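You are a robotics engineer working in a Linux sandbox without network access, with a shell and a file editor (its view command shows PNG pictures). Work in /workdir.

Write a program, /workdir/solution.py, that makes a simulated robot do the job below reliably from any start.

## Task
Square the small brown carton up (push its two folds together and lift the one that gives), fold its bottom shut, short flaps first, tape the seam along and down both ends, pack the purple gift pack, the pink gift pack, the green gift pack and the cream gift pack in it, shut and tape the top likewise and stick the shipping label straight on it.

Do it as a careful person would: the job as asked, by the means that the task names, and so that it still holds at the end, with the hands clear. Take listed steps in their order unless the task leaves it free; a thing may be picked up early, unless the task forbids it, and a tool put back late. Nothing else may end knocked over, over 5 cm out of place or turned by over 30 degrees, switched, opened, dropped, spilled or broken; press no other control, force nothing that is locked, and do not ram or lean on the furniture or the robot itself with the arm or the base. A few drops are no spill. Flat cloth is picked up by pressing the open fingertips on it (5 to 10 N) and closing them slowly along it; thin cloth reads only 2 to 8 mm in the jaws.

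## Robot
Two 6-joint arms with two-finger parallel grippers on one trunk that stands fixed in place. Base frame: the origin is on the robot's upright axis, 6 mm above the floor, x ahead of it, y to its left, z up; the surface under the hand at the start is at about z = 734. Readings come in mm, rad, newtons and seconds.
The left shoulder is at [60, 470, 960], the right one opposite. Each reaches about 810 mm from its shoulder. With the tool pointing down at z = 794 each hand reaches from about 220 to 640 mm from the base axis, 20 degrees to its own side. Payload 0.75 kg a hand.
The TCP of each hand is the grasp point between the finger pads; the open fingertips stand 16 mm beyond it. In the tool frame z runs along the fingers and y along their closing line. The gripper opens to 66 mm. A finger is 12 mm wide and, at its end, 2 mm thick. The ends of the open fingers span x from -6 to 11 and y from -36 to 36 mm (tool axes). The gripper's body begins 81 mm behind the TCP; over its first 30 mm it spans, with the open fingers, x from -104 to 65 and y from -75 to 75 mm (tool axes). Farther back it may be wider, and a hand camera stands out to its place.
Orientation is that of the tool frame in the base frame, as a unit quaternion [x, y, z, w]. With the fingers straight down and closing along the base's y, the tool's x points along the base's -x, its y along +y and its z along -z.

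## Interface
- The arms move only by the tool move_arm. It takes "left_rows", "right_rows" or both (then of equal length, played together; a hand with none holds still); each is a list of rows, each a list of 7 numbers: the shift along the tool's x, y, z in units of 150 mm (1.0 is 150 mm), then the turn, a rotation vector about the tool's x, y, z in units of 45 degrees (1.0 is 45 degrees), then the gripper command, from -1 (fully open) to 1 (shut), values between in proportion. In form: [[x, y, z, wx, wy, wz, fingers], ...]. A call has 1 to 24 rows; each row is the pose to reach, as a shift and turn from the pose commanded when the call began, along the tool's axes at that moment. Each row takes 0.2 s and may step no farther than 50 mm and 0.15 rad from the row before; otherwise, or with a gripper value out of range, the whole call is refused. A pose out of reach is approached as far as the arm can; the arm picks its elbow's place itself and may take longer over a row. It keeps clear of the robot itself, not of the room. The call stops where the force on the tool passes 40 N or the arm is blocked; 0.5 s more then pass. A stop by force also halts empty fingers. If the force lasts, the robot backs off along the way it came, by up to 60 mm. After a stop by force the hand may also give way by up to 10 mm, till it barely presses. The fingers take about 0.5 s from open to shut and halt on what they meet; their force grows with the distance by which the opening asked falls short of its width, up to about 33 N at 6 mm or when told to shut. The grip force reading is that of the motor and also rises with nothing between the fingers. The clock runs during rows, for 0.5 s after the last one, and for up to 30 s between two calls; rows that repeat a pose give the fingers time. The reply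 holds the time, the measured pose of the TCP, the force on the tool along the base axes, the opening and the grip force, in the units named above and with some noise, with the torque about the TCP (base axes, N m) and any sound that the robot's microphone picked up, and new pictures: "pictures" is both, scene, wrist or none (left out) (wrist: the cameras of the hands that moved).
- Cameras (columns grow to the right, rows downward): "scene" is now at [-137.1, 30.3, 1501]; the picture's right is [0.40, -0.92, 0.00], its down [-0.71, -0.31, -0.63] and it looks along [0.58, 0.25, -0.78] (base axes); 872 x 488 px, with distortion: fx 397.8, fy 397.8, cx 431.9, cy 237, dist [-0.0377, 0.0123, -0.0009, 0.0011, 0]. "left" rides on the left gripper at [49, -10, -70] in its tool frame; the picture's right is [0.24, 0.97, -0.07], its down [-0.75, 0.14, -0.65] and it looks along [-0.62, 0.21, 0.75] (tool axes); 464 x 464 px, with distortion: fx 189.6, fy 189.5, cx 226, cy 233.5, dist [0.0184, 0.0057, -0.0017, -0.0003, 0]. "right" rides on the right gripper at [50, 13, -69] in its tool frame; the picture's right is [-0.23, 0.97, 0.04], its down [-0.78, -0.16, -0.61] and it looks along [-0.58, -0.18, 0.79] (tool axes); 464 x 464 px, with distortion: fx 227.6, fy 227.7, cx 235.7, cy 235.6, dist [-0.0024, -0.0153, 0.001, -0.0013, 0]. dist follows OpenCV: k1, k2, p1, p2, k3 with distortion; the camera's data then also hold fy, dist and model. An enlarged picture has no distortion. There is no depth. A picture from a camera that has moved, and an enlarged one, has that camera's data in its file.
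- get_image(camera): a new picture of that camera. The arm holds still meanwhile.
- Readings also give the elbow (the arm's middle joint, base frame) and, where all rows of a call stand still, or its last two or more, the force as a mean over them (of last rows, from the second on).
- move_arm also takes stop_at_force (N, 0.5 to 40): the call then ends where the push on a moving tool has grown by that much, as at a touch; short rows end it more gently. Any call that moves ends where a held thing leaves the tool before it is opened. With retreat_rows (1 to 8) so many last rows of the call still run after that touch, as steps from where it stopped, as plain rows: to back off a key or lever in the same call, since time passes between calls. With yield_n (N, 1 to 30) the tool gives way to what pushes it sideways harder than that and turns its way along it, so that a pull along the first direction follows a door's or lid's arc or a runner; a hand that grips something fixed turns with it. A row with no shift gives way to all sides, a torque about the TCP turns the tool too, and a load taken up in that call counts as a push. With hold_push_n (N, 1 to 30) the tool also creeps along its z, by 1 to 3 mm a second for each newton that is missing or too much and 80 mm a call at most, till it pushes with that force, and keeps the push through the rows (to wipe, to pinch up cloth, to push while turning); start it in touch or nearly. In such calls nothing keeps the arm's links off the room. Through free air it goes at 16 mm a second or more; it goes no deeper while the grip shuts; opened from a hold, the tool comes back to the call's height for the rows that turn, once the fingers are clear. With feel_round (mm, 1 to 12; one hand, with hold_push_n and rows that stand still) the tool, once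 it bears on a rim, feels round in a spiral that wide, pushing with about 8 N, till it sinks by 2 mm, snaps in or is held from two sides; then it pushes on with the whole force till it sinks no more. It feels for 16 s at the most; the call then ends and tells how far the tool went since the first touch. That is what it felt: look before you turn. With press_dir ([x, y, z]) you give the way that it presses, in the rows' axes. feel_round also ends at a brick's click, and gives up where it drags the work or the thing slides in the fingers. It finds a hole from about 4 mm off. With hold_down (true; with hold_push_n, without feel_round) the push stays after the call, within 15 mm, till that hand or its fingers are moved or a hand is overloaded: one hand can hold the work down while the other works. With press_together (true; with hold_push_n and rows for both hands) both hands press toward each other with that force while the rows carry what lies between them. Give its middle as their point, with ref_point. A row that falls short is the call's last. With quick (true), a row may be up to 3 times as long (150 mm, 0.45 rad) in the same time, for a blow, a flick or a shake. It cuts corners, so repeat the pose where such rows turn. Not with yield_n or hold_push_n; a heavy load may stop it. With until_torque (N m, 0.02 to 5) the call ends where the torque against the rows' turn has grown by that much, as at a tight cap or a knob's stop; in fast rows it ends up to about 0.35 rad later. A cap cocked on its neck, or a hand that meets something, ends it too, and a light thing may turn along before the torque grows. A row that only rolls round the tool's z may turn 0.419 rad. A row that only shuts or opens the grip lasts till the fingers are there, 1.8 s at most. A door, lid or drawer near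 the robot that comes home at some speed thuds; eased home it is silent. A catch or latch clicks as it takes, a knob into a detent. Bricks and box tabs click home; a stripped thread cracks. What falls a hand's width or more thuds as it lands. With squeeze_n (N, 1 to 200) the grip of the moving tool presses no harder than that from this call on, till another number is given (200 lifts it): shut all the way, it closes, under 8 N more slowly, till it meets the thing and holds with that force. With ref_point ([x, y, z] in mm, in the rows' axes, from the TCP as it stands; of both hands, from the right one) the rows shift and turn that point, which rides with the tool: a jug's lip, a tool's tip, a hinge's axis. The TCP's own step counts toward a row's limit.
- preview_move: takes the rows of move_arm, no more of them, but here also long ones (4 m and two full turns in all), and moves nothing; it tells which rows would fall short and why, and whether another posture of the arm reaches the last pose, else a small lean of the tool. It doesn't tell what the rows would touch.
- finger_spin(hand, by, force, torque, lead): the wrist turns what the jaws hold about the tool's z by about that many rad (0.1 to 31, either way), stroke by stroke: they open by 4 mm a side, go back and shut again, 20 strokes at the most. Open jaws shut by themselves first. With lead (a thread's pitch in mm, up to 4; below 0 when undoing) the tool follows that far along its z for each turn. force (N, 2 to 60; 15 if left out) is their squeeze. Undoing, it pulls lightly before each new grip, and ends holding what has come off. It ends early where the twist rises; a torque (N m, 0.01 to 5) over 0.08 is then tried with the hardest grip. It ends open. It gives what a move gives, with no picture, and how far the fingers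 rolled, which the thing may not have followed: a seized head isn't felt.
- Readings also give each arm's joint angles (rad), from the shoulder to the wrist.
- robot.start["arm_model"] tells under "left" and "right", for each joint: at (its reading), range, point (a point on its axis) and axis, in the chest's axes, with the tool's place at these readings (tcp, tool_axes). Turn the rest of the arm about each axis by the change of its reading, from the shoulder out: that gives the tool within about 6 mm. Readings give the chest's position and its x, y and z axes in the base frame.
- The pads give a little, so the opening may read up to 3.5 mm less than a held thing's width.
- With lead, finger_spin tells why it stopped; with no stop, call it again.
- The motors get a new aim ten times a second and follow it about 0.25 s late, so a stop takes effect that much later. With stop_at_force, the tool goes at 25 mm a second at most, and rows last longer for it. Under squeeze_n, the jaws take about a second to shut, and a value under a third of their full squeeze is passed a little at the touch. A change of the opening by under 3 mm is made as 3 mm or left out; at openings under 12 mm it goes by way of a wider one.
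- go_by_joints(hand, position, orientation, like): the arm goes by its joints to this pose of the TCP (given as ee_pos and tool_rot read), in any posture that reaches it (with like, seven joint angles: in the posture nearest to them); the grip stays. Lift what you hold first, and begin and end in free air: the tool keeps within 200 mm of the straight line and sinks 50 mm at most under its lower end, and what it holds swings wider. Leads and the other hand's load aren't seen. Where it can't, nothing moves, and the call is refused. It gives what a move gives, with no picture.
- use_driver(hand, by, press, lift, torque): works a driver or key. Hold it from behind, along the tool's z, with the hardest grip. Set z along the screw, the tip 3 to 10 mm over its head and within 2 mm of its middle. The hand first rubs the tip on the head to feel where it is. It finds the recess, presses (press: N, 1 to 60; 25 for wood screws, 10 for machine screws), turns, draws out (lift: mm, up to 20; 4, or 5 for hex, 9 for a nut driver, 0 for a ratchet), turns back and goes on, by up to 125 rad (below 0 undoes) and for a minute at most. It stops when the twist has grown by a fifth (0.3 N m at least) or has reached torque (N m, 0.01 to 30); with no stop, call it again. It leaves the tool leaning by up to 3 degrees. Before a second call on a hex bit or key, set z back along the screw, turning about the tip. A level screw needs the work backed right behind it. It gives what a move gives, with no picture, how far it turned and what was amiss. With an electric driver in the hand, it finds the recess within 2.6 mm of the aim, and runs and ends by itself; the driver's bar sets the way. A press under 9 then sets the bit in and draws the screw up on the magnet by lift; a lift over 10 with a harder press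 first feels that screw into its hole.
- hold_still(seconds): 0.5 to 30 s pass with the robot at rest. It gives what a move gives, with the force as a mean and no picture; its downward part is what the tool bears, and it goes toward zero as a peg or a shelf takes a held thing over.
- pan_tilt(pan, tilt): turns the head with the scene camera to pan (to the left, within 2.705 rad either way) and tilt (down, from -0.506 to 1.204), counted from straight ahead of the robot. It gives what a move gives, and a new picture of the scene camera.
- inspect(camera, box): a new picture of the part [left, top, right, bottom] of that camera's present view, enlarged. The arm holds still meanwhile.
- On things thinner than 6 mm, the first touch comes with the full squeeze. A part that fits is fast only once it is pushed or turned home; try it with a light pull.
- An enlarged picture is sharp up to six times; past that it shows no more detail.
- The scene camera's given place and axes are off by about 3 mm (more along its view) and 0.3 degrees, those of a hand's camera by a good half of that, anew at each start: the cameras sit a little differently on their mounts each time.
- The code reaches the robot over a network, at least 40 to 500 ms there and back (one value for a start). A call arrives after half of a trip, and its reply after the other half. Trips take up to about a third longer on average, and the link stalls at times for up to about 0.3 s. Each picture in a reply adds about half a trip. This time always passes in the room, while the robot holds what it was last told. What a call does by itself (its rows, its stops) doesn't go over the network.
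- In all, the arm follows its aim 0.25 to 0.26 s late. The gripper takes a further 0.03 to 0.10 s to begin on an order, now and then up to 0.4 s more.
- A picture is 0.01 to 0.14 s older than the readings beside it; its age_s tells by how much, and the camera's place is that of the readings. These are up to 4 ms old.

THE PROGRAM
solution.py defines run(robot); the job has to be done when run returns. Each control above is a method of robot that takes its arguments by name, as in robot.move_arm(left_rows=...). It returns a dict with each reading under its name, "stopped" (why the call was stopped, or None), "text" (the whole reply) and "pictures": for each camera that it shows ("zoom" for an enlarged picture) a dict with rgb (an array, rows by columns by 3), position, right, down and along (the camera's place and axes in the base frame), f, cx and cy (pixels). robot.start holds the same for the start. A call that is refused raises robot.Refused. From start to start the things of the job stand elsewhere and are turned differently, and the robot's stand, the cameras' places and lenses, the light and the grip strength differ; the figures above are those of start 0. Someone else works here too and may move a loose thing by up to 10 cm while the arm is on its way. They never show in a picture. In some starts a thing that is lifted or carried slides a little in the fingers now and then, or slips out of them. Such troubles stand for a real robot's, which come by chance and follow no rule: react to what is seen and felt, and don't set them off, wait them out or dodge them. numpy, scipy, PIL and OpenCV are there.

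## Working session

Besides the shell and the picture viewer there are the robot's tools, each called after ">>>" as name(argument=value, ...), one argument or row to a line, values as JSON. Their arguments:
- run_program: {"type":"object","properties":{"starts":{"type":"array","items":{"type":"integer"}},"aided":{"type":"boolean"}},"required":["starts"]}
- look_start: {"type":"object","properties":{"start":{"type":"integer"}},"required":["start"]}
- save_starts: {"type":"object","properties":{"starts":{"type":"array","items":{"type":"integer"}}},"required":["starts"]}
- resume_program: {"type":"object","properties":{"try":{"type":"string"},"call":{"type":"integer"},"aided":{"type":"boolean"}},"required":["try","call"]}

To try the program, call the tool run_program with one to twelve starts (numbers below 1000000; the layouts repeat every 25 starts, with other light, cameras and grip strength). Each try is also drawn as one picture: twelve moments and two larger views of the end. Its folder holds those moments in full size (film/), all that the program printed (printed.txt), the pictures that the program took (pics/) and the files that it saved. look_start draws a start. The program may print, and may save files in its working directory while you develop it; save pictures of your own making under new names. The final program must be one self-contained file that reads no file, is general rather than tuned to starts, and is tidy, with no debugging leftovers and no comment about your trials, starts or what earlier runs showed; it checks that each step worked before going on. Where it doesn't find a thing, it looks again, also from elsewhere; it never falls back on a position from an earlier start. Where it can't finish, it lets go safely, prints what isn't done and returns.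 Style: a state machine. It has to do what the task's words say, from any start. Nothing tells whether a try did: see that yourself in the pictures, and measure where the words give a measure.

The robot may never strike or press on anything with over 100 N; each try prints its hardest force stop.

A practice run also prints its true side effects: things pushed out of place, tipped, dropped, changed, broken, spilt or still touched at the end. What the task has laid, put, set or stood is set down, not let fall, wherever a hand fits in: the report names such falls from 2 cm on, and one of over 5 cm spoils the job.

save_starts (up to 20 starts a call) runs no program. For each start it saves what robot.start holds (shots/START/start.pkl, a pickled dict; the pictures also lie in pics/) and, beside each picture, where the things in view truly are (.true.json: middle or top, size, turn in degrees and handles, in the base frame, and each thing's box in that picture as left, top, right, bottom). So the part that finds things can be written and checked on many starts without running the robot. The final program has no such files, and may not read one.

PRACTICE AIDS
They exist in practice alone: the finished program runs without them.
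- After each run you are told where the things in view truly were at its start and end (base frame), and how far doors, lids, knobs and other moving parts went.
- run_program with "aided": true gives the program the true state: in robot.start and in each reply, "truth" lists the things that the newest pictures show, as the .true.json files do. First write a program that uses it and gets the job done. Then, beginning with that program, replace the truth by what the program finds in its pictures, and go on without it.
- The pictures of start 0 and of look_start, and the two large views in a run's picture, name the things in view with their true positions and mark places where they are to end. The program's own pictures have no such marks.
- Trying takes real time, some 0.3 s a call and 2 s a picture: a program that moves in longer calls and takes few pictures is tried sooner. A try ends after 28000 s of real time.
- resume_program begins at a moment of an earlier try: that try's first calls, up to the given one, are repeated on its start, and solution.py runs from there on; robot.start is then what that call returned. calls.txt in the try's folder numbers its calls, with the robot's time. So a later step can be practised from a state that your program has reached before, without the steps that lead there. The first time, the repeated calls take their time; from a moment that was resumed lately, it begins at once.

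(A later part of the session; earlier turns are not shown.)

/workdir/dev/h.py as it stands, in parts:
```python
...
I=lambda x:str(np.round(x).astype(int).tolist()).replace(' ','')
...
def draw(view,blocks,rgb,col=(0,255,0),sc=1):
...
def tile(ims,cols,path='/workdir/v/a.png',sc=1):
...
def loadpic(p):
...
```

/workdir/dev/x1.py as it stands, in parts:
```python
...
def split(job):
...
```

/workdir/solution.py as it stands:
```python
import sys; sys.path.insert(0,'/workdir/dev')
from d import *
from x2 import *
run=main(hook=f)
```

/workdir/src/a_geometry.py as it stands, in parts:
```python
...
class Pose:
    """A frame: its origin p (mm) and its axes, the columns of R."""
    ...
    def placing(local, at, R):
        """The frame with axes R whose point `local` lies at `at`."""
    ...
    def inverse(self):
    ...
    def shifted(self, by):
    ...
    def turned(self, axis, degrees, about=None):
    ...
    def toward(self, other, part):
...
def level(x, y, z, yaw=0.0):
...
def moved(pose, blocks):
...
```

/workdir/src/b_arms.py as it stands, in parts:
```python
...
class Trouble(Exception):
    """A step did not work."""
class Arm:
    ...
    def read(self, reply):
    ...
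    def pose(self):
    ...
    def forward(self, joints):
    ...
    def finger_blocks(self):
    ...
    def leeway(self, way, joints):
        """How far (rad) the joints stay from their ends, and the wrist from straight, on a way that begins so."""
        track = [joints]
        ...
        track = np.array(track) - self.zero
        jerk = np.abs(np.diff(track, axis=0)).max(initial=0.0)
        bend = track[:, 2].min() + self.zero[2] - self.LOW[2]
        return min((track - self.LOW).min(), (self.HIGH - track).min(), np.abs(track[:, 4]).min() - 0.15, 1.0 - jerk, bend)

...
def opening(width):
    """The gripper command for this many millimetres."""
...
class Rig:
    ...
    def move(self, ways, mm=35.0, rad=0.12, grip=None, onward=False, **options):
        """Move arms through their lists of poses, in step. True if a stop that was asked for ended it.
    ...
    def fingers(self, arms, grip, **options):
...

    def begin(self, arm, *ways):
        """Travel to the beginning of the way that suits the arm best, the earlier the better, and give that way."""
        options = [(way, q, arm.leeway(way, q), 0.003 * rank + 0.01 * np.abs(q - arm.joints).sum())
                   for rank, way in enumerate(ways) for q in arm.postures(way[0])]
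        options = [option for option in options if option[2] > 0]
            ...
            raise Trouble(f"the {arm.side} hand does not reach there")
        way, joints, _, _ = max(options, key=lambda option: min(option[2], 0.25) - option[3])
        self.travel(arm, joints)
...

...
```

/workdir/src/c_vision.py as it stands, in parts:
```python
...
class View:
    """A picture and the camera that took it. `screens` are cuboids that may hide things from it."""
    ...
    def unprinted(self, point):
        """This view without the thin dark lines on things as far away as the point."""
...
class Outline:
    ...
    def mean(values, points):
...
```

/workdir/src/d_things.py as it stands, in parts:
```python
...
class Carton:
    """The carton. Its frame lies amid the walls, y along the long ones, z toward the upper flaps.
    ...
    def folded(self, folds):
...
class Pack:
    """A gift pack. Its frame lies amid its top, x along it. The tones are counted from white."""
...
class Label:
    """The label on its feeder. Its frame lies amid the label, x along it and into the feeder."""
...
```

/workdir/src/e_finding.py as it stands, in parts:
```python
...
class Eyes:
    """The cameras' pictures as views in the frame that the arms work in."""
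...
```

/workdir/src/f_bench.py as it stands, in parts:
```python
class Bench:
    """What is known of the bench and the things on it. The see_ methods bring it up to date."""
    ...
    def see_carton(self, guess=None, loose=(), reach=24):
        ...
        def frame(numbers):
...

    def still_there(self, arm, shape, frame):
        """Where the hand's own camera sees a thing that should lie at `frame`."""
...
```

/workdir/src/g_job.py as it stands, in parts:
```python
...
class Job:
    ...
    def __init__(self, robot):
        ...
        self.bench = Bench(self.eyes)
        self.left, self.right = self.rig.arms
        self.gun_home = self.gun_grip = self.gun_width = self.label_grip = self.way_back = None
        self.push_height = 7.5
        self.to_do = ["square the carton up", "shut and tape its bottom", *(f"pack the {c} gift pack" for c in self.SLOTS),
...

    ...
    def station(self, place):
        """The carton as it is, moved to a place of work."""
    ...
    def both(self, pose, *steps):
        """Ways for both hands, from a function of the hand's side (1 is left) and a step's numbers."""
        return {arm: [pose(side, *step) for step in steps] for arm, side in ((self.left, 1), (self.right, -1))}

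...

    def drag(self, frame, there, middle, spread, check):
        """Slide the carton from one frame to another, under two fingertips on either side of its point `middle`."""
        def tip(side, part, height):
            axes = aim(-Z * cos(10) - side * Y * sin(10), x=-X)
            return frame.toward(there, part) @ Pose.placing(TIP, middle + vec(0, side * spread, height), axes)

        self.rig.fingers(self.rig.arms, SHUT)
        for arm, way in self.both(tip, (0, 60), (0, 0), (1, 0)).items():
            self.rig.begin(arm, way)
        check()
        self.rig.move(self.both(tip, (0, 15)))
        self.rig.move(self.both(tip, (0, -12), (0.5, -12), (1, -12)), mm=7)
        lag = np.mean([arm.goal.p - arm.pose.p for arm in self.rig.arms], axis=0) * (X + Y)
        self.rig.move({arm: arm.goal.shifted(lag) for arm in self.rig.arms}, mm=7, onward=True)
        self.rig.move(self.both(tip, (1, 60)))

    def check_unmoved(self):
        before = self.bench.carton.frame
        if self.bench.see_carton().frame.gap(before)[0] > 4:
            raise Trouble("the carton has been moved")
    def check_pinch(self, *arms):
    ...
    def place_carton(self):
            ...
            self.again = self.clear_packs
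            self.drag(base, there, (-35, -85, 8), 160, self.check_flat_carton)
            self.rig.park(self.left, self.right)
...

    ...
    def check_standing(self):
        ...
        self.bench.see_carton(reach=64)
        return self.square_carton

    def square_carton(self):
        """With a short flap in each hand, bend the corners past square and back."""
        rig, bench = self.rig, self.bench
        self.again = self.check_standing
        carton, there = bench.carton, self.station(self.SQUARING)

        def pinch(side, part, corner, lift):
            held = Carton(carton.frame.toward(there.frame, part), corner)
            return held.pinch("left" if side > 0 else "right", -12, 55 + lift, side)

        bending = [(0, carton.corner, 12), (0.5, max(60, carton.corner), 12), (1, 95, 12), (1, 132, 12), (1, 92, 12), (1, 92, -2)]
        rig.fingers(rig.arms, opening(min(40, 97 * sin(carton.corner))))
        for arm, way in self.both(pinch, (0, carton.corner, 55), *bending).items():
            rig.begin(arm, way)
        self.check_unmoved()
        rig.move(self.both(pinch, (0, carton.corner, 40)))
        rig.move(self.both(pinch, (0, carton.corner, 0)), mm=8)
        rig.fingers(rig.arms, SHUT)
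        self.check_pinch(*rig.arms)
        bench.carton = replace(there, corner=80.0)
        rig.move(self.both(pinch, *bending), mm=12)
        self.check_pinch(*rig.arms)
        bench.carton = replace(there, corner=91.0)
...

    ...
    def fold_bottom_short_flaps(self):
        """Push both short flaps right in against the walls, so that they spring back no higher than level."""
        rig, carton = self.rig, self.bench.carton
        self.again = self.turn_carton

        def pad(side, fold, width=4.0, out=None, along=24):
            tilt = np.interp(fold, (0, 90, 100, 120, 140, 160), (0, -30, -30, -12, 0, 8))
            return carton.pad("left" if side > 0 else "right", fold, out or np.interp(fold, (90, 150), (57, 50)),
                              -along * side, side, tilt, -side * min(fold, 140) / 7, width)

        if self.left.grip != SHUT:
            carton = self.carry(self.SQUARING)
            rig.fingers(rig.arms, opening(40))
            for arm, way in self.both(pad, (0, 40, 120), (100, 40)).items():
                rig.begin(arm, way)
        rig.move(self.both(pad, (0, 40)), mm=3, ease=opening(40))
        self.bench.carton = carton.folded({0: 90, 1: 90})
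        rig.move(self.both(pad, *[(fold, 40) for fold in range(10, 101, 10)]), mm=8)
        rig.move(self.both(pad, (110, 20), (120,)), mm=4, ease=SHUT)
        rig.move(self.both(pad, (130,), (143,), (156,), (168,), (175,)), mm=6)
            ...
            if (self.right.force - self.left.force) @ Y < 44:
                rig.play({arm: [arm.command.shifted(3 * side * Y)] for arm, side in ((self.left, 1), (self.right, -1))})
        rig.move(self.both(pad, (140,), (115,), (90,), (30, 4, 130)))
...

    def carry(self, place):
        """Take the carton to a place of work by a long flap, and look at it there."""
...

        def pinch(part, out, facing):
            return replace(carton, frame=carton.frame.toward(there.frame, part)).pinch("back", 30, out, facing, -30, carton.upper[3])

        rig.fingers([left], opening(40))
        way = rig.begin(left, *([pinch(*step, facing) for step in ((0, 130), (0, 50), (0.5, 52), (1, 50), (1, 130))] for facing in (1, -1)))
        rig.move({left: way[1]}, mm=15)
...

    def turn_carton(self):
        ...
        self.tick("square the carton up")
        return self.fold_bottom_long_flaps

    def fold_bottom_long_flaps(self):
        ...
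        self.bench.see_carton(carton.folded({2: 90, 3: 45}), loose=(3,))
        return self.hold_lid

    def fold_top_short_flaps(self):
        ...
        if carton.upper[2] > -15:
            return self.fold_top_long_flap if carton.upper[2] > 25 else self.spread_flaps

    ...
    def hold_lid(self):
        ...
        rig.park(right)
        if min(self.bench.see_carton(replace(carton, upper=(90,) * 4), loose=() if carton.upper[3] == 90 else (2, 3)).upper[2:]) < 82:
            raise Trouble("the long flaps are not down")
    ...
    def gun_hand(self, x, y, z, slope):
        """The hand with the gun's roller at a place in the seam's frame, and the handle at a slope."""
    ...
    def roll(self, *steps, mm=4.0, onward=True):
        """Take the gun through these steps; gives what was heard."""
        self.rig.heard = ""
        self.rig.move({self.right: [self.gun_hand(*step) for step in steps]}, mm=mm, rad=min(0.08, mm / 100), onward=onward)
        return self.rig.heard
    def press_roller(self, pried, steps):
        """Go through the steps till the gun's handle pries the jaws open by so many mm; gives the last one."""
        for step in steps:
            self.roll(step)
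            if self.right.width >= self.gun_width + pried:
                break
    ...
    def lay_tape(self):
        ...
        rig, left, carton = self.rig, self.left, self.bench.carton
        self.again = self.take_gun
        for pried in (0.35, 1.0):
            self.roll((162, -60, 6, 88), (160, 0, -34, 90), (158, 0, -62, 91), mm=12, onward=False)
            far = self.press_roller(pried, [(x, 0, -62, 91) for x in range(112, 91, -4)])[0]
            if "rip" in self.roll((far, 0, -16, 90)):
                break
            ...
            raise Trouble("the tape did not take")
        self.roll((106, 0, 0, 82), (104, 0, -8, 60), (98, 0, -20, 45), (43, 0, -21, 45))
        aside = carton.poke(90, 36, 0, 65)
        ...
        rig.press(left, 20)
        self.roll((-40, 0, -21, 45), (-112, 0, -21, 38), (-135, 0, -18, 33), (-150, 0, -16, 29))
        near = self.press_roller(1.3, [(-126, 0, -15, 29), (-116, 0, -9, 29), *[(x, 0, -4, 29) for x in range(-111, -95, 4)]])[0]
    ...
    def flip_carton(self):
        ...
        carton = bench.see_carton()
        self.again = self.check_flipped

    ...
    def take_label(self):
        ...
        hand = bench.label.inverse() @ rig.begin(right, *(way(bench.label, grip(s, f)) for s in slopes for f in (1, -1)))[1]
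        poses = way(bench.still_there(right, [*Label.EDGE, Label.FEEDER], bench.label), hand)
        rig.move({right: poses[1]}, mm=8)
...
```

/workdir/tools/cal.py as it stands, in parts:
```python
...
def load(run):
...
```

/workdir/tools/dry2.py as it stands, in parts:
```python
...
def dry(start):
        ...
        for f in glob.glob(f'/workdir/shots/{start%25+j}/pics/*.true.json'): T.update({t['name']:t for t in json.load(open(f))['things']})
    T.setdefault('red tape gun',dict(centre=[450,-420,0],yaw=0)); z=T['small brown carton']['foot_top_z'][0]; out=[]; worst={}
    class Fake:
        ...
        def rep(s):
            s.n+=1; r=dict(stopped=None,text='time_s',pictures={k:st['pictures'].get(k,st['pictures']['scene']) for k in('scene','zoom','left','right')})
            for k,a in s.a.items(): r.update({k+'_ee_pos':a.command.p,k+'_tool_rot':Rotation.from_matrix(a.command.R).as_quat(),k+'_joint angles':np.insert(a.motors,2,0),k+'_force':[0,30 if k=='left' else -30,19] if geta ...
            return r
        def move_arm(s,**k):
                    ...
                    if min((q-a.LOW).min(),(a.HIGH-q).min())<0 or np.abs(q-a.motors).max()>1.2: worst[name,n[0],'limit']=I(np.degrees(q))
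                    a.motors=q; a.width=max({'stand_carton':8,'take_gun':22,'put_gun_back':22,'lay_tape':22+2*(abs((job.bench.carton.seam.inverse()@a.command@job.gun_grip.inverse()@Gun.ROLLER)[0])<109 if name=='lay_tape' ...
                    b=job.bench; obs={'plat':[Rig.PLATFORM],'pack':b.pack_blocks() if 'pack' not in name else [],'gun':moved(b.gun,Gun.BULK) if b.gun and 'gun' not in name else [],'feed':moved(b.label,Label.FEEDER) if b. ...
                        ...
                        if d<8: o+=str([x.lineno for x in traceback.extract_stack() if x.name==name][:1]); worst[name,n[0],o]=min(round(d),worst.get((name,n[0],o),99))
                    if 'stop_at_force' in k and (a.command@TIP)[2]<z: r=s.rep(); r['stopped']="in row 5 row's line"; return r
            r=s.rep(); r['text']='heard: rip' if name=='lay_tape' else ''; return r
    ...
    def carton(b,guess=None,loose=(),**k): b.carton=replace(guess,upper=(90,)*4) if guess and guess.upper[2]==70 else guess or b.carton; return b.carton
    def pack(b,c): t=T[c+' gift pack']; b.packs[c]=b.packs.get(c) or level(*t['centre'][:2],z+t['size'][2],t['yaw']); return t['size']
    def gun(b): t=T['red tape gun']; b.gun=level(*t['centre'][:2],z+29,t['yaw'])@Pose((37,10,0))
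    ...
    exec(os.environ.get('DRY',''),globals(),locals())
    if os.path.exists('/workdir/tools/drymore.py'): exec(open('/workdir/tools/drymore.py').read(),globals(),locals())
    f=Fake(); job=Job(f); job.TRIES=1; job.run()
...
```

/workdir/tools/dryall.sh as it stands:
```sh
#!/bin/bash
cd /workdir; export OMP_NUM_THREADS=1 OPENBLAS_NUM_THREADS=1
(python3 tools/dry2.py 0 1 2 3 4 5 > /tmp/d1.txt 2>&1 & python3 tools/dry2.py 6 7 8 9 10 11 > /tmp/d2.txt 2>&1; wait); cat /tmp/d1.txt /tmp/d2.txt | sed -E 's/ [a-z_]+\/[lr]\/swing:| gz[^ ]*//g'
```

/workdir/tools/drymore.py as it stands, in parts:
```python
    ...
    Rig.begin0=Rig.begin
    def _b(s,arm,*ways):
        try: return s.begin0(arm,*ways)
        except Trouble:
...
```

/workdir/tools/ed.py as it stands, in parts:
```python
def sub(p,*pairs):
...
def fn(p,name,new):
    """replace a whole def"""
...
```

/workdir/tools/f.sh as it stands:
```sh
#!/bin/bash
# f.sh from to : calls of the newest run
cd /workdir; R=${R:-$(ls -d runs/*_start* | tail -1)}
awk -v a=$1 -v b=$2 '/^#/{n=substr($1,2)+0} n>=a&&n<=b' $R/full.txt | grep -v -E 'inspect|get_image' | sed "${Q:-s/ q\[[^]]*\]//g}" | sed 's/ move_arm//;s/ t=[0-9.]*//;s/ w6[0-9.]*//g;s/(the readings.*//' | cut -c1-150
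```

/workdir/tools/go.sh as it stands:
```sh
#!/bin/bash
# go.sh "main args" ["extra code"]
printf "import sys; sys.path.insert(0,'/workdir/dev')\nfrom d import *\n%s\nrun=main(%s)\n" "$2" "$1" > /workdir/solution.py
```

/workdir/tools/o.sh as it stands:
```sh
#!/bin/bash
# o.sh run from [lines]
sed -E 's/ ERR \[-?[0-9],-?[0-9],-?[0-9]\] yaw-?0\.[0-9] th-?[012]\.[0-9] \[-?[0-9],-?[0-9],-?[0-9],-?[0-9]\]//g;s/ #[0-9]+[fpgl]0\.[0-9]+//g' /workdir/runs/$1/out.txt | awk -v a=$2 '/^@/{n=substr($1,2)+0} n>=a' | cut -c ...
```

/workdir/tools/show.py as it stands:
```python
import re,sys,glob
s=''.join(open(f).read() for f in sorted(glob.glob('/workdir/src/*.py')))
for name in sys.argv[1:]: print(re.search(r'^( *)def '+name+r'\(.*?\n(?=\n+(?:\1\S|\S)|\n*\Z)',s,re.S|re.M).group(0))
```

```bash
cd /workdir && cp -r src old/src_099 && cat > /tmp/e.py <<'E'
import sys; sys.path.insert(0,'/workdir/tools')
from ed import *
fn('g','square_carton','''
    def square_carton(self):
        """With a short flap in each hand, bend the corners past square and back."""
        rig, bench = self.rig, self.bench
        self.again = self.check_standing
        carton, there = bench.carton, self.station(self.SQUARING)
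        steps = [*[(0, carton.corner, out) for out in (110, 95, 55, 67)], (0.5, max(60, carton.corner), 67),
                 (1, 95, 67), (1, 132, 67), (1, 94, 67), (1, 94, 53)]
        rig.fingers(rig.arms, opening(min(40, 97 * sin(carton.corner))))
        ways = {arm: rig.begin(arm, *([Carton(carton.frame.toward(there.frame, part), corner).pinch(side, -12, out, facing, lean)
                                       for part, corner, out in steps] for lean in leans))
                for arm, side, facing, leans in ((self.left, "left", 1, (0,)), (self.right, "right", -1, (0,)))}
        self.check_unmoved()
        rig.move({arm: way[1] for arm, way in ways.items()})
        rig.move({arm: way[2] for arm, way in ways.items()}, mm=8)
        rig.fingers(rig.arms, SHUT)
        self.check_pinch(*rig.arms)
        bench.carton = replace(there, corner=80.0)
        rig.move({arm: way[3:] for arm, way in ways.items()}, mm=12)
        self.check_pinch(*rig.arms)
        return self.fold_bottom_short_flaps
''') if 0 else 0
sub('g','''self.rig.move({self.right: [self.gun_hand(*step) for step in steps]}, mm=mm, rad=min(0.08, mm / 100), onward=onward)''',
'''way = [self.gun_hand(*step).shifted(self.gun_sag * Z) for step in steps]
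        self.rig.move({self.right: way}, mm=mm, rad=min(0.08, mm / 100), onward=onward)''',
'''        for step in steps:
            self.roll(step)
            if self.right.width >= self.gun_width + pried:''','''        right, roller = self.right, self.gun_grip.inverse() @ Gun.ROLLER
        for step in steps:
            self.gun_sag = (right.goal @ roller - right.pose @ roller)[2]
            self.roll(step)
            if right.width >= self.gun_width + pried:''',
'self.push_height = 7.5','self.push_height, self.gun_sag = 7.5, 0.0',
'''            self.roll((162, -60, 6, 88), (160, 0, -34, 90), (158, 0, -62, 91), mm=12, onward=False)
            far = self.press_roller(pried, [(x, 0, -62, 91) for x in range(112, 91, -4)])[0]
            if "rip" in self.roll((far, 0, -16, 90)):''','''            self.roll((162, -60, 6, 88), (160, 0, -34, 90), (158, 0, -60, 91), mm=12, onward=False)
            far = self.press_roller(pried, [(x, 0, -57, 91) for x in range(112, 91, -4)])[0]
            if "rip" in self.roll((far, 0, -10, 90)):''',
'''        self.again = self.take_gun
        for pried''','''        self.again, self.gun_sag = self.take_gun, 0.0
        for pried''',
'self.roll((106, 0, 0, 82), (104, 0, -8, 60), (98, 0, -20, 45), (43, 0, -21, 45))','self.roll((106, 0, 6, 82), (104, 0, -2, 60), (98, 0, -14, 45), (43, 0, -15, 45))',
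'self.roll((-40, 0, -21, 45), (-112, 0, -21, 38), (-135, 0, -18, 33), (-150, 0, -16, 29))','self.roll((-40, 0, -15, 45), (-112, 0, -15, 38), (-135, 0, -11, 33), (-150, 0, -8, 29))',
'loose=() if carton.upper[3] == 90 else (2, 3)','loose=() if carton.tape else (2, 3)',
)
E
python3 /tmp/e.py; python3 tools/show.py fit; grep -n "slide(" src/*.py | cut -c1-170; tools/o.sh 099_start11 593 14
```

```text
def fit(views, build, guess, spread, reaches=(7.0, 4.0, 2.0, 1.2), head_start=0.0):
    """Adjust the numbers that `build` turns into cuboids till their edges lie on those of the pictures.

    Gives the numbers and the share of the edges that were found."""
    guess, spread = np.array(guess, float), np.array(spread, float)
    numbers = guess + head_start
    for reach in reaches:
        blocks = build(numbers)
        outlines = [(view, Outline(view, blocks)) for view in views]
        found = [(view, line, *view.edges(line.of(blocks), reach)) for view, line in outlines if len(line.owners)]
        if not found:
            return numbers, 0.0
        weights = np.concatenate([f[4] for f in found])

        def misses(trial):
            built = np.asarray(build(trial))
            return np.concatenate([((view.pixels(line.of(built)).mean(1) - spot) * across).sum(1) / (across ** 2).sum(1)
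                                   for view, line, spot, across, _ in found])

        miss = misses(numbers)
        slopes = np.column_stack([(misses(numbers + nudge) - miss) / 0.01 for nudge in np.diag(0.01 * spread)])
        change = np.zeros(len(numbers))
        for _ in range(12):
            trust = weights / ((0.35 * reach) ** 2 + (miss + slopes @ change) ** 2)
            change = np.linalg.solve(slopes.T * trust @ slopes + np.eye(len(change)),
                                     (guess - numbers) / spread - slopes.T @ (trust * miss))
        numbers = numbers + change * spread
    return numbers, (weights * (np.abs(misses(numbers)) < reach)).sum() / (len(weights) + 3)

src/e_finding.py:14:def slide(views, shape, frame, reaches=(7.0, 4.0, 2.0, 1.2)):
src/e_finding.py:80:    label, share = slide([view.unprinted(label.p)], Label.EDGE, label, (14, 9, 5, 3, 2))
src/f_bench.py:97:            gun, share = slide([self.eyes.close(moved(gun, Gun.BULK))], Gun.SHAPE, gun, (12, 7, 4, 2, 1.2))
src/f_bench.py:105:            label, share = slide([self.eyes.close(moved(label, Label.EDGE))], Label.EDGE, label)
src/f_bench.py:112:        found, share = slide([self.eyes.wrist(arm).unprinted(frame.p)], shape, frame, (14, 10, 7, 4, 2, 2))
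src/g_job.py:203:        seen, share = slide([self.eyes.close(bench.carton.blocks())], Carton.lying(Pose(), 2).blocks(), bench.base)
src/g_job.py:735:        share = slide([self.eyes.wrist(left).unprinted(laid.p)], shape, laid, (12, 7, 4, 3))[1]
@593 clear_feeder F21 1s #594C0.63 #598C0.60 #605C0.66
take_label: a thing is no longer where it was
@605 take_label F8 0s #607S0.84[0,0,0] #610S0.30[-4,-2,0]
take_label: a thing is no longer where it was
@613 take_label F7 0s #615S0.84[0,0,0] #618S0.30[-4,-3,0]
take_label: a thing is no longer where it was
@621 take_label F9 0s #623S0.84[0,0,0] #626S0.31[-4,-2,0]
take_label: a thing is no longer where it was
@629 take_label F8 0s #631S0.84[0,0,0] #634S0.35[-4,-2,0]
take_label: a thing is no longer where it was
@637 take_label F8 0s #639S0.84[0,0,0] #642S0.33[-4,-2,0]
@645 END ['stick the label on']
```

```bash
cd /workdir && python3 - <<'E'
import sys; sys.path.insert(0,'/workdir/tools')
from ed import *
fn('e','slide','''
def slide(views, shape, frame, reaches=(7.0, 4.0, 2.0, 1.2), rise=0.01):
    """Refine the place and the turn of a rigid thing that stands level, and its height within about `rise` mm."""
    def placed(numbers):
        return frame.turned(Z, numbers[3]).shifted(numbers[:3])

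    numbers, share = fit(views, lambda n: moved(placed(n), shape), (0, 0, 0, 0), (15, 15, rise, 10), reaches)
    return placed(numbers), share
''')
E
grep -n "def loadpic" -A14 dev/h.py; grep -n "def draw" -A10 dev/h.py; grep -n "def tile" -A8 dev/h.py; python3 tools/show.py wrist close scene seek
```

```text
85:def loadpic(p):
86-    d=json.load(open(p[:-4]+'.json')); d['rgb']=np.array(Image.open(p).convert('RGB')); return d
87-def pview(p,arm=None):
88-    c=loadpic(p); v=View(c)
89-    if arm is not None:
90-        A=c['arms'][arm.side]; v.frame=arm.forward(np.array(A['q']))@Pose(A['p'],A['R']).inverse()@v.frame
91-    return v,c['rgb']
92-def rect(v,rgb,F,a,b,sc=2):
93-    u,w=np.meshgrid(np.arange(*a,1/sc),np.arange(*b,1/sc)); return v.at(v.pixels(F@np.stack([u,w,0*u],-1)),rgb).copy()
94-
95-def truecarton(T,guess=None):
96-    """standing carton from a truth dict"""
97-    t=T['small brown carton']; now={n.replace('small brown carton ',''):x['now'] for n,x in T.items() if 'now' in x and 'brown carton ' in n}
98-    up=t['centre'][2]<835; y=turn(Z,t['yaw'])@X*(1 if up else -1); V=np.cross(y,Z)
99-    th=([v if 'back' not in n else 180-v for n,v in now.items() if n.endswith('wall')]+[88])[0]; th=180-th if up else th
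67:def draw(view,blocks,rgb,col=(0,255,0),sc=1):
68-    im=rgb if rgb.shape[1]!=view.size[0] else cv2.resize(rgb,None,fx=sc,fy=sc)
69-    o=Outline(view,blocks,12.)
70-    for a,b in (view.pixels(o.of(blocks))+.5)*sc-.5:
71-        b=(a+b)/2; cv2.line(im,tuple(int(v*16) for v in a),tuple(int(v*16) for v in b),col,1,cv2.LINE_AA,4)
72-    return im
73-def tile(ims,cols,path='/workdir/v/a.png',sc=1):
74-    h=max(i.shape[0] for i in ims); w=max(i.shape[1] for i in ims); o=np.zeros((h*((len(ims)-1)//cols+1),w*cols,3),np.uint8)
75-    for k,i in enumerate(ims): o[k//cols*h:k//cols*h+i.shape[0],k%cols*w:k%cols*w+i.shape[1]]=i
76-    Image.fromarray(cv2.resize(o,None,fx=sc,fy=sc,interpolation=cv2.INTER_AREA)).save(path)
77-def truegun(t,near=None):
73:def tile(ims,cols,path='/workdir/v/a.png',sc=1):
74-    h=max(i.shape[0] for i in ims); w=max(i.shape[1] for i in ims); o=np.zeros((h*((len(ims)-1)//cols+1),w*cols,3),np.uint8)
75-    for k,i in enumerate(ims): o[k//cols*h:k//cols*h+i.shape[0],k%cols*w:k%cols*w+i.shape[1]]=i
76-    Image.fromarray(cv2.resize(o,None,fx=sc,fy=sc,interpolation=cv2.INTER_AREA)).save(path)
77-def truegun(t,near=None):
78-    c=vec(*t['centre']); h=vec(*t['handles'][0]); best=None
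79-    for R0 in ([near.R] if near else [turn(Z,t['yaw'])@turn(Y,a)@turn(X,t['tilt']) for a in(0,30,60)]):
80-        def res(v):
81-            R=from_rotvec(v)@R0; return np.r_[R@vec(-94,-18,-1)+c-h,wrapped(heading(R[:,0])-t['yaw'])*np.hypot(*R[:2,0])*2,(math.degrees(math.acos(np.clip(R[2,2],-1,1)))-t['tilt'])*2]
    def wrist(self, arm):
        picture = self.rig.call("get_image", camera=arm.side)["pictures"][arm.side]
        return View(picture, arm.pose @ Pose(arm.camera_offset) @ arm.reading.inverse(), arm.finger_blocks())

    def close(self, blocks, margin=40.0):
        """An enlarged view of some cuboids."""
        corners = np.concatenate([CORNERS @ solid.T for solid in blocks])
        pixels, margin = self.wide.pixels(corners), margin * self.wide.scale(corners.mean(0))
        low = np.clip(pixels.min(0) - margin, 0, self.wide.size - 40)
        high = np.clip(pixels.max(0) + margin, low + 30, self.wide.size - 1)
        return self.view(self.rig.call("inspect", camera="scene", box=[int(v) for v in (*low, *high)])["pictures"]["zoom"])

    def scene(self, head=None):
        reply = self.rig.call("pan_tilt", pan=head[0], tilt=head[1]) if head else self.rig.call("get_image", camera="scene")
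        self.wide = self.view(reply["pictures"]["scene"])
        return self.wide

    def seek(self, name, finder):
        """What the finder finds in the scene; where it finds nothing, the head turns to look again."""
        found = finder(self.scene())
        for head in self.ASIDE:
            if found is None:
                found = finder(self.scene(head))
                self.scene(self.AHEAD)
        if found is None:
            raise Trouble(f"the {name} is not to be seen")
        return found
```

```bash
cd /workdir && cat >> dev/d.py <<'E'
def wristview(p):
    """the view that Eyes.wrist gave for a logged picture"""
    c=loadpic(p); side=p[:-4].split('_')[-1]; A=c['arms'][side]; arm=Arm(side,pickle.load(open('/workdir/shots/0/start.pkl','rb'))); arm.motors=np.array(A['q']); arm.width=A['w']
    return View(c,arm.pose@Pose(A['off'])@Pose(A['p'],A['R']).inverse(),arm.finger_blocks()),c,arm
E
cat > /tmp/t.py <<'E'
import sys; sys.path.insert(0,'/workdir/dev')
from d import *
ims=[]
for R in sorted(glob.glob('runs/09[5-9]*')):
    P=[p for p in sorted(glob.glob(R+'/my/*right.png')) if json.load(open(p[:-4]+'.json')).get('state')=='take_label']
    if not P: continue
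    v,c,a=wristview(P[0]); t=c['truth']['shipping label']; L=level(*t['centre'],t['yaw']+90); sh=[*Label.EDGE,Label.FEEDER]; o=[]
    for shape,rise in ((sh,.01),(sh,3),(Label.EDGE,.01),(Label.EDGE,3)):
        f,s=slide([v.unprinted(L.p)],shape,L,(14,10,7,4,2,2),rise); o.append(f'{s:.2f}{I(f.p-L.p)}{f.yaw-L.yaw:.1f}')
        if rise==3 and shape is sh: im=draw(v,moved(f,sh),c['rgb'].copy())
    ims.append(im); print(R,*o)
tile(ims[-3:],3)
E
python3 /tmp/t.py
```

```text
runs/095_start2 0.55[-7,2,0]0.6 0.87[1,3,-5]-0.0 0.58[-8,2,0]0.1 0.82[-2,3,-4]0.1
runs/096_start5 0.63[-5,1,0]-3.8 0.77[1,1,-3]0.6 0.68[-10,1,0]-3.0 0.80[-3,2,-2]0.0
runs/096_start8 0.54[9,-2,0]-0.6 0.72[3,-1,4]-0.6 0.49[8,5,0]4.5 0.80[-3,-1,5]-0.5
runs/098_start3 0.62[-6,-6,0]-2.8 0.79[1,-3,-3]0.5 0.74[-8,-5,0]-2.6 0.80[-2,-3,-3]0.5
runs/098_start7 0.40[-12,-14,0]-6.9 0.74[-1,-7,-5]0.3 0.55[-18,-14,0]-7.0 0.79[-6,-8,-4]-1.0
runs/099_start11 0.42[-4,-3,0]-1.6 0.70[0,-2,-3]-0.5 0.79[-12,-5,0]-3.8 0.79[-5,-2,-2]-1.0
```

View /workdir/v/a.png

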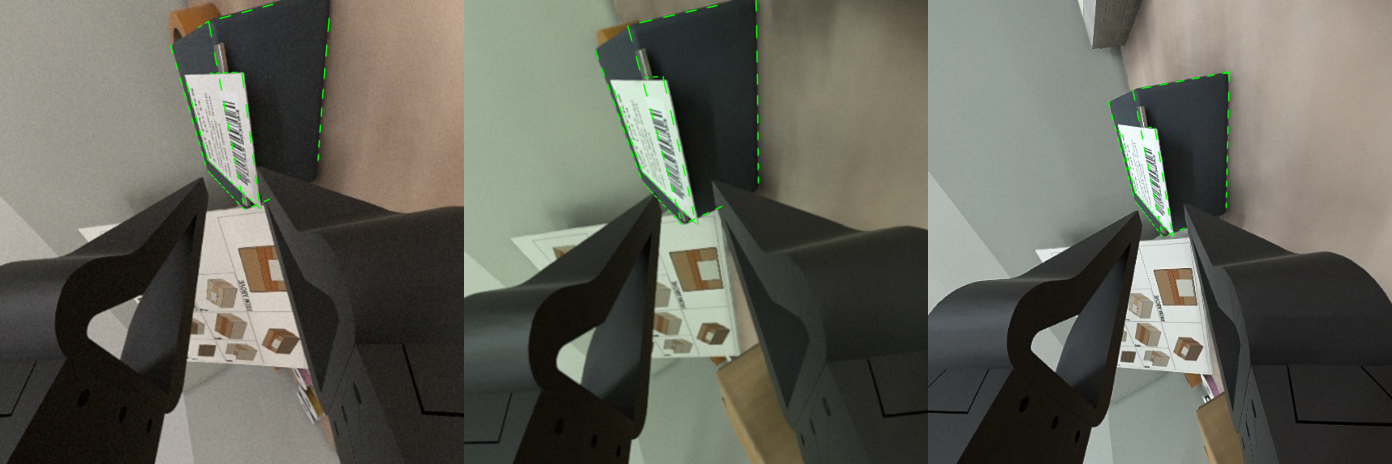

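```bash
cd /workdir && cat > /tmp/e.py <<'E'
import sys; sys.path.insert(0,'/workdir/tools')
from ed import *
sub('f','def still_there(self, arm, shape, frame):','def still_there(self, arm, shape, frame, rise=0.01):','(14, 10, 7, 4, 2, 2))','(14, 10, 7, 4, 2, 2), rise)')
sub('g','[*Label.EDGE, Label.FEEDER], bench.label), hand)','[*Label.EDGE, Label.FEEDER], bench.label, rise=3), hand)')
fn('g','square_carton','''
    def square_carton(self):
        """With a short flap in each hand, bend the corners past square and back."""
        rig, bench = self.rig, self.bench
        self.again = self.check_standing
        carton, there = bench.carton, self.station(self.SQUARING)
        steps = [*[(0, carton.corner, out) for out in (110, 95, 55, 67)], (0.5, max(60, carton.corner), 67),
                 (1, 95, 67), (1, 132, 67), (1, 94, 67), (1, 94, 53)]
        rig.fingers(rig.arms, opening(min(40, 97 * sin(carton.corner))))
        ways = {arm: rig.begin(arm, *([Carton(carton.frame.toward(there.frame, part), corner).pinch(arm.side, -12, out, facing, lean)
                                       for part, corner, out in steps] for lean in (0, 8, -8, 16, -16)), ample=0.04)
                for arm, facing in ((self.left, 1), (self.right, -1))}
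        self.check_unmoved()
        rig.move({arm: way[1] for arm, way in ways.items()})
        rig.move({arm: way[2] for arm, way in ways.items()}, mm=8)
        rig.fingers(rig.arms, SHUT)
        self.check_pinch(*rig.arms)
        bench.carton = replace(there, corner=80.0)
        rig.move({arm: way[3:] for arm, way in ways.items()}, mm=12)
        self.check_pinch(*rig.arms)
        rig.fingers(rig.arms, opening(40))
        self.check_square(0)
        return self.fold_bottom_short_flaps

    def check_square(self, fold):
        if abs(self.bench.see_carton(Carton(self.bench.carton.frame, 84.0, (fold, fold, 0, 0))).corner - 90) > 11:
            raise Trouble("the carton does not stay square")
''')
sub('g','''        rig, carton = self.rig, self.bench.carton
        self.again = self.turn_carton

        def pad(side, fold, width=4.0, out=None, along=24):''','''        rig, carton = self.rig, self.bench.carton

        def pad(side, fold, width=4.0, out=None):''','-along * side, side, tilt,','-24 * side, side, tilt,',
'''        if self.left.grip != SHUT:
            carton = self.carry(self.SQUARING)
            rig.fingers(rig.arms, opening(40))
            for arm, way in self.both(pad, (0, 40, 120), (100, 40)).items():
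                rig.begin(arm, way)
        rig.move(self.both(pad, (0, 40)), mm=3, ease=opening(40))
        self.bench.carton = carton.folded({0: 90, 1: 90})
        rig.move(self.both(pad, *[(fold, 40) for fold in range(10, 101, 10)]), mm=8)
''','''        if max(carton.upper[:2]) < 25:
            self.again = self.check_standing
            rig.move(self.both(pad, *[(fold, 40) for fold in range(-10, 21, 10)]), mm=6)
            self.check_square(15)
            self.again = self.turn_carton
        else:
            self.again = self.turn_carton
            carton = self.carry(self.SQUARING)
            rig.fingers(rig.arms, opening(40))
            for arm, way in self.both(pad, (20, 40, 120), (100, 40)).items():
                rig.begin(arm, way)
        self.bench.carton = carton.folded({0: 90, 1: 90})
        rig.move(self.both(pad, *[(fold, 40) for fold in range(30, 101, 10)]), mm=8)
''',
'''        def pinch(part, out, facing):
            return replace(carton, frame=carton.frame.toward(there.frame, part)).pinch("back", 30, out, facing, -30, carton.upper[3])
''','''        def pinch(part, out, facing, lean):
            return replace(carton, frame=carton.frame.toward(there.frame, part)).pinch("back", 30, out, facing, lean, max(0, carton.upper[3]))
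''',
'''        way = rig.begin(left, *([pinch(*step, facing) for step in ((0, 130), (0, 50), (0.5, 52), (1, 50), (1, 130))] for facing in (1, -1)))''',
'''        way = rig.begin(left, *([pinch(*step, facing, lean) for step in ((0, 130), (0, 50), (0.5, 52), (1, 50), (1, 130))]
                                for lean in (-30, -22, -38) for facing in (1, -1)), ample=0.04)''')
sub('b','def begin(self, arm, *ways):','def begin(self, arm, *ways, ample=0.25):','min(option[2], 0.25)','min(option[2], ample)',
'''the earlier the better, and give that way."""''','''the earlier the better, and give that way.

        Leeway beyond `ample` counts for nothing."""''')
E
python3 /tmp/e.py
cat > tools/jitter.py <<'E'
# exec'd inside dry(): random errors
import numpy as _np
_rng=_np.random.default_rng(int(os.environ['SEED'])*100+start); _U=lambda a,_rng=_rng:_rng.uniform(-1,1,len(a))*a
for _n,_a in (('small brown carton',(25,25,8)),('red tape gun',(25,15,12)),('shipping label',(25,25,10)),*[(c+' gift pack',(25,20,10)) for c in Pack.TONES]):
    _e=_U(_a); T[_n]=dict(T[_n],centre=list(vec(*T[_n]['centre'])+(*_e[:2],0)),yaw=T[_n]['yaw']+_e[2])
def _carton(b,guess=None,loose=(),_U=_U,**k):
    c=guess or b.carton
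    if traceback.extract_stack()[-2].name in('check_standing','check_square','carry','turn_carton','check_flipped','spread_flaps','clear_feeder','fold_bottom_long_flaps','hold_lid','fold_top_long_flap'):
        e=_U((9,9,3)); c=replace(c,frame=c.frame.turned(Z,e[2]).shifted((*e[:2],0)))
    if c.corner==84: c=replace(c,corner=88.)
    b.carton=c; return c
Bench.see_carton=_carton
h.calibrate=lambda shots,*a,_U=_U:({s[0]:np.radians(_U((1.6,1.6,1.6,4,4,4))) for s in shots},np.zeros(3),1)
E
cat >> tools/drymore.py <<'E'
if 'SEED' in os.environ: exec(open('/workdir/tools/jitter.py').read(),globals(),locals())
E
cat > tools/dryjit.sh <<'E'
#!/bin/bash
# dryjit.sh seedA seedB
cd /workdir; export OMP_NUM_THREADS=1 OPENBLAS_NUM_THREADS=1
(SEED=$1 python3 tools/dry2.py > /tmp/j1.txt 2>&1 & SEED=$2 python3 tools/dry2.py > /tmp/j2.txt 2>&1; wait); cat /tmp/j1.txt /tmp/j2.txt | grep -v '^Not done' | sed -E 's/ [a-z_]+\/[lr]\/(swing:|(gun|pack|plat|feed|carton)[^ ]*)| gz[^ ]*| at\/[^ ]*//g' | grep -vE '^[0-9]+ [0-9]+$' | cut -c1-260
E
chmod +x tools/dryjit.sh; time tools/dryjit.sh 1 2
```

```text
Traceback (most recent call last):
  File "/workdir/tools/dry2.py", line 48, in <module>
    for k in sys.argv[1:] or range(12): dry(int(k))
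                                        ~~~^^^^^^^^
  File "/workdir/tools/dry2.py", line 46, in dry
    f=Fake(); job=Job(f); job.TRIES=1; job.run()
                                       ~~~~~~~^^
  File "/workdir/src/g_job.py", line 28, in run
    self.step()
    ~~~~~~~~~^^
  File "/workdir/src/g_job.py", line 36, in step
    self.state = state()
                 ~~~~~^^
  File "/workdir/src/g_job.py", line 312, in square_carton
    ways = {arm: rig.begin(arm, *([Carton(carton.frame.toward(there.frame, part), corner).pinch(arm.side, -12, out, facing, lean)
                 ~~~~~~~~~^^^^^^^^^^^^^^^^^^^^^^^^^^^^^^^^^^^^^^^^^^^^^^^^^^^^^^^^^^^^^^^^^^^^^^^^^^^^^^^^^^^^^^^^^^^^^^^^^^^^^^^
TypeError: _b() got an unexpected keyword argument 'ample'
Traceback (most recent call last):
  File "/workdir/tools/dry2.py", line 48, in <module>
    for k in sys.argv[1:] or range(12): dry(int(k))
                                        ~~~^^^^^^^^
  File "/workdir/tools/dry2.py", line 46, in dry
    f=Fake(); job=Job(f); job.TRIES=1; job.run()
                                       ~~~~~~~^^
  File "/workdir/src/g_job.py", line 28, in run
    self.step()
    ~~~~~~~~~^^
  File "/workdir/src/g_job.py", line 36, in step
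    self.state = state()
                 ~~~~~^^
  File "/workdir/src/g_job.py", line 312, in square_carton
    ways = {arm: rig.begin(arm, *([Carton(carton.frame.toward(there.frame, part), corner).pinch(arm.side, -12, out, facing, lean)
                 ~~~~~~~~~^^^^^^^^^^^^^^^^^^^^^^^^^^^^^^^^^^^^^^^^^^^^^^^^^^^^^^^^^^^^^^^^^^^^^^^^^^^^^^^^^^^^^^^^^^^^^^^^^^^^^^^
TypeError: _b() got an unexpected keyword argument 'ample'
real	0m2.436s
user	0m4.326s
sys	0m0.147s
```

```bash
cd /workdir && python3 - <<'E'
import sys; sys.path.insert(0,'/workdir/tools')
from ed import *
sub('b','0.003 * rank + 0.01 * np.abs','0.003 * rank + 0.04 * ample * np.abs','self.zero[2] - self.LOW[2]','self.zero[2] - self.LOW[2] - 0.08')
sub('tools/drymore.py','def _b(s,arm,*ways):','def _b(s,arm,*ways,**k):','s.begin0(arm,*ways)','s.begin0(arm,*ways,**k)')
E
time tools/dryjit.sh 1 2
```

```text
open_carton: a fingertip did not come down on the bench
open_carton: a fingertip did not come down on the bench
open_carton: a fingertip did not come down on the bench
open_carton: a fingertip did not come down on the bench
open_carton: a fingertip did not come down on the bench
open_carton: a fingertip did not come down on the bench
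open_carton: a fingertip did not come down on the bench
open_carton: a fingertip did not come down on the bench
real	1m24.210s
user	2m44.050s
sys	0m0.338s
```

```bash
cd /workdir && python3 - <<'E'
import sys; sys.path.insert(0,'/workdir/tools')
from ed import *
sub('tools/dry2.py',"and (a.command@TIP)[2]<z","and (a.forward(a.motors+real.zero)@TIP)[2]<z","(job.bench.base.inverse()@(a.command@TIP))","(job.bench.base.inverse()@(a.forward(a.motors+getattr(job,k).zero)@TIP))")
E
tools/dryjit.sh 1 2; tools/dryjit.sh 3 4; tools/dryjit.sh 5 6;  tools/dryjit.sh 7 8
```

```text
  NOREACH drag right -0.12 [43,31,11,10,35,6] [49,78,107,12,95,40] d [616,613,407]
11 368 place_carton/r/limit:[42,76,16,14,90,6]
  NOREACH drag right -0.10 [39,34,11,10,38,3] [48,73,101,11,96,40] d [607,604,428]
11 377 place_carton/r/limit:[39,70,33,10,78,6]
```

```bash
cd /workdir && python3 - <<'E'
import sys; sys.path.insert(0,'/workdir/tools')
from ed import *
fn('g','drag','''
    def drag(self, frame, there, middle, spread, check):
        """Slide the carton from one frame to another, under two fingertips on either side of its point `middle`."""
        rig = self.rig

        def way(side, nearer):
            axes = aim(-Z * cos(10) - side * Y * sin(10), x=-X)
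            return [frame.toward(there, part) @ Pose.placing(TIP, middle + vec(-nearer, side * spread, height), axes)
                    for part, height in ((0, 60), (0, 15), (0, -12), (0.5, -12), (1, -12), (1, 60))]

        rig.fingers(rig.arms, SHUT)
        ways = {arm: rig.begin(arm, *(way(side, nearer) for nearer in (0, 30, 60, 85)), ample=0.04) for arm, side in self.sides}
        check()
        rig.move({arm: way[1] for arm, way in ways.items()})
        rig.move({arm: way[2:-1] for arm, way in ways.items()}, mm=7)
        lag = np.mean([arm.goal.p - arm.pose.p for arm in rig.arms], axis=0) * (X + Y)
        rig.move({arm: arm.goal.shifted(lag) for arm in rig.arms}, mm=7, onward=True)
        rig.move({arm: way[-1] for arm, way in ways.items()})
''')
sub('g','''        self.left, self.right = self.rig.arms
''','''        self.left, self.right = self.rig.arms
        self.sides = ((self.left, 1), (self.right, -1))
''','for step in steps] for arm, side in ((self.left, 1), (self.right, -1))}','for step in steps] for arm, side in self.sides}',
'for arm, facing in ((self.left, 1), (self.right, -1))}','for arm, facing in self.sides}','Y)] for arm, side in ((self.left, 1), (self.right, -1))})','Y)] for arm, side in self.sides})')
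E
tools/dryjit.sh 7 8; tools/dryjit.sh 3 4; tools/dryall.sh | cut -c1-200; grep -h -B3 -A2 "limit at 45" runs/099*/full.txt | cut -c1-200
```

```text
0 365 at/[350,130,-4]/:7 open_carton/l/pack[231]:7 open_carton/l/pack[234]:7 open_carton/r/gun[235]:5 open_carton/r/gun[238]:4 at/[365,-5,65]/:16
1 365 at/[380,90,0]/:18 at/[395,-25,65]/:44
2 381 at/[350,110,-4]/:15 at/[370,120,-4]/:3 open_carton/r/gun[238]:7 at/[375,-15,65]/:15 lay_tape/r/plat[569]:5
3 365 at/[380,90,0]/:17 at/[395,-25,65]/:48
4 392 at/[350,110,4]/:2 at/[400,470,90]/:15 at/[380,100,0]/:2 at/[500,490,90]/:8 at/[390,110,0]/:12 open_carton/r/gun[235]:2 open_carton/r/gun[238]:4 at/[385,-5,65]/:14 take_label/r/feed[787]:7
5 369 at/[380,90,0]/:13 at/[395,-25,65]/:45
6 378 at/[380,90,0]/:24 at/[290,490,90]/:7 open_carton/r/gun[235]:3 open_carton/r/gun[238]:4 at/[395,-25,65]/:27
7 367 at/[360,110,0]/:14 open_carton/r/gun[238]:7 at/[395,-25,65]/:16
8 363 at/[380,50,0]/:15 at/[395,-25,65]/:45 lay_tape/r/plat[569]:4 lay_tape/r/plat[571]:8
9 364 at/[380,90,0]/:35 open_carton/r/gun[235]:4 open_carton/r/gun[238]:4 at/[395,-25,65]/:54
10 367 at/[380,110,0]/:13 open_carton/r/gun[238]:6 at/[395,-15,65]/:13
11 368 at/[370,100,-4]/:11 open_carton/r/gun[238]:5 at/[385,-15,65]/:12
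#89 L203 inspect
#90 L94 move_arm l p[343,189,787] F[2,-1,2] w0.0 q[41,24,115,13,35,30] r p[335,-133,784] F[1,1,2] w0.0 q[48,29,106,11,38,40]
#91 L95 move_arm l p[344,189,770] F[0,-1,1] w0.0 q[41,27,115,14,32,28] r p[335,-133,773] F[-4,-3,1] w0.0 q[48,30,107,12,36,39]
   !! ['stopped in row 7 (right hand): the force on the tool passed its limit at 45 N (the readings are from after the stop); the commanded pose is now the measured one']
#92 L55 move_arm r p[337,-141,847] F[0,-1,-4] w0.0 q[47,20,106,10,46,41]
#93 L56 move_arm r p[287,-471,1077] F[5,-1,3] w0.0 q[-1,-25,111,1,93,-1]
```

```bash
cd /workdir && grep -ho "@[0-9]* place_carton F[0-9]*" runs/09[5-9]*/out.txt | awk '{printf $3" "}'; echo; grep -ho "@[0-9]* clear_feeder F[0-9]*" runs/09[5-9]*/out.txt | awk '{printf $3" "}'; echo; grep -l "limit at 45" runs/099*/full.txt; R=runs/099_start4 tools/f.sh 62 70; grep "place_carton" runs/099_start4/out.txt | cut -c1-200
```

```text
F12 F21 F13 F11 F12 F14 F8 F25 F26 F12 F14 F12 F9 F26 F10 F22 F12 F26 F9 F17 
F13 F18 F15 F16 F20 F21 
runs/099_start11/full.txt
#62 L695 l p[518,156,776] F[-6,3,2] w46.0
#63 L699 l p[501,168,830] F[8,-6,-3] w46.0
#64 L53 r p[278,-465,1081] F[1,0,-3]
#65 L744 l p[460,413,853] F[7,-1,-4] w46.0
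#66 L744 l p[401,483,820] F[6,0,-3] w46.0
#67 L744 l p[404,483,776] F[1,0,4] w45.8
#68 L53 l p[402,483,774] F[2,0,3]
#69 L55 l p[406,470,851] F[-1,1,-4]
#70 L56 l p[281,471,1078] F[1,0,-3]
@89 place_carton F26 12s #93S0.60[-2,2,0] #100f0.35 #102p0.33 #104p0.19 #106p0.14 #108p0.20 #110g0.79 #111S0.86[-3,1,2] #112l0.68 #113S0.84[-4,2,2] #117S0.66[-3,2,0] #124f0.36 #126p0.34 #128p0.19 #130
```

```bash
cd /workdir && sed -i 's/(-35, -85, 8), 160/(-35, -85, 10), 160/' src/g_job.py && tools/go.sh ""
```

```text
(no output)
```

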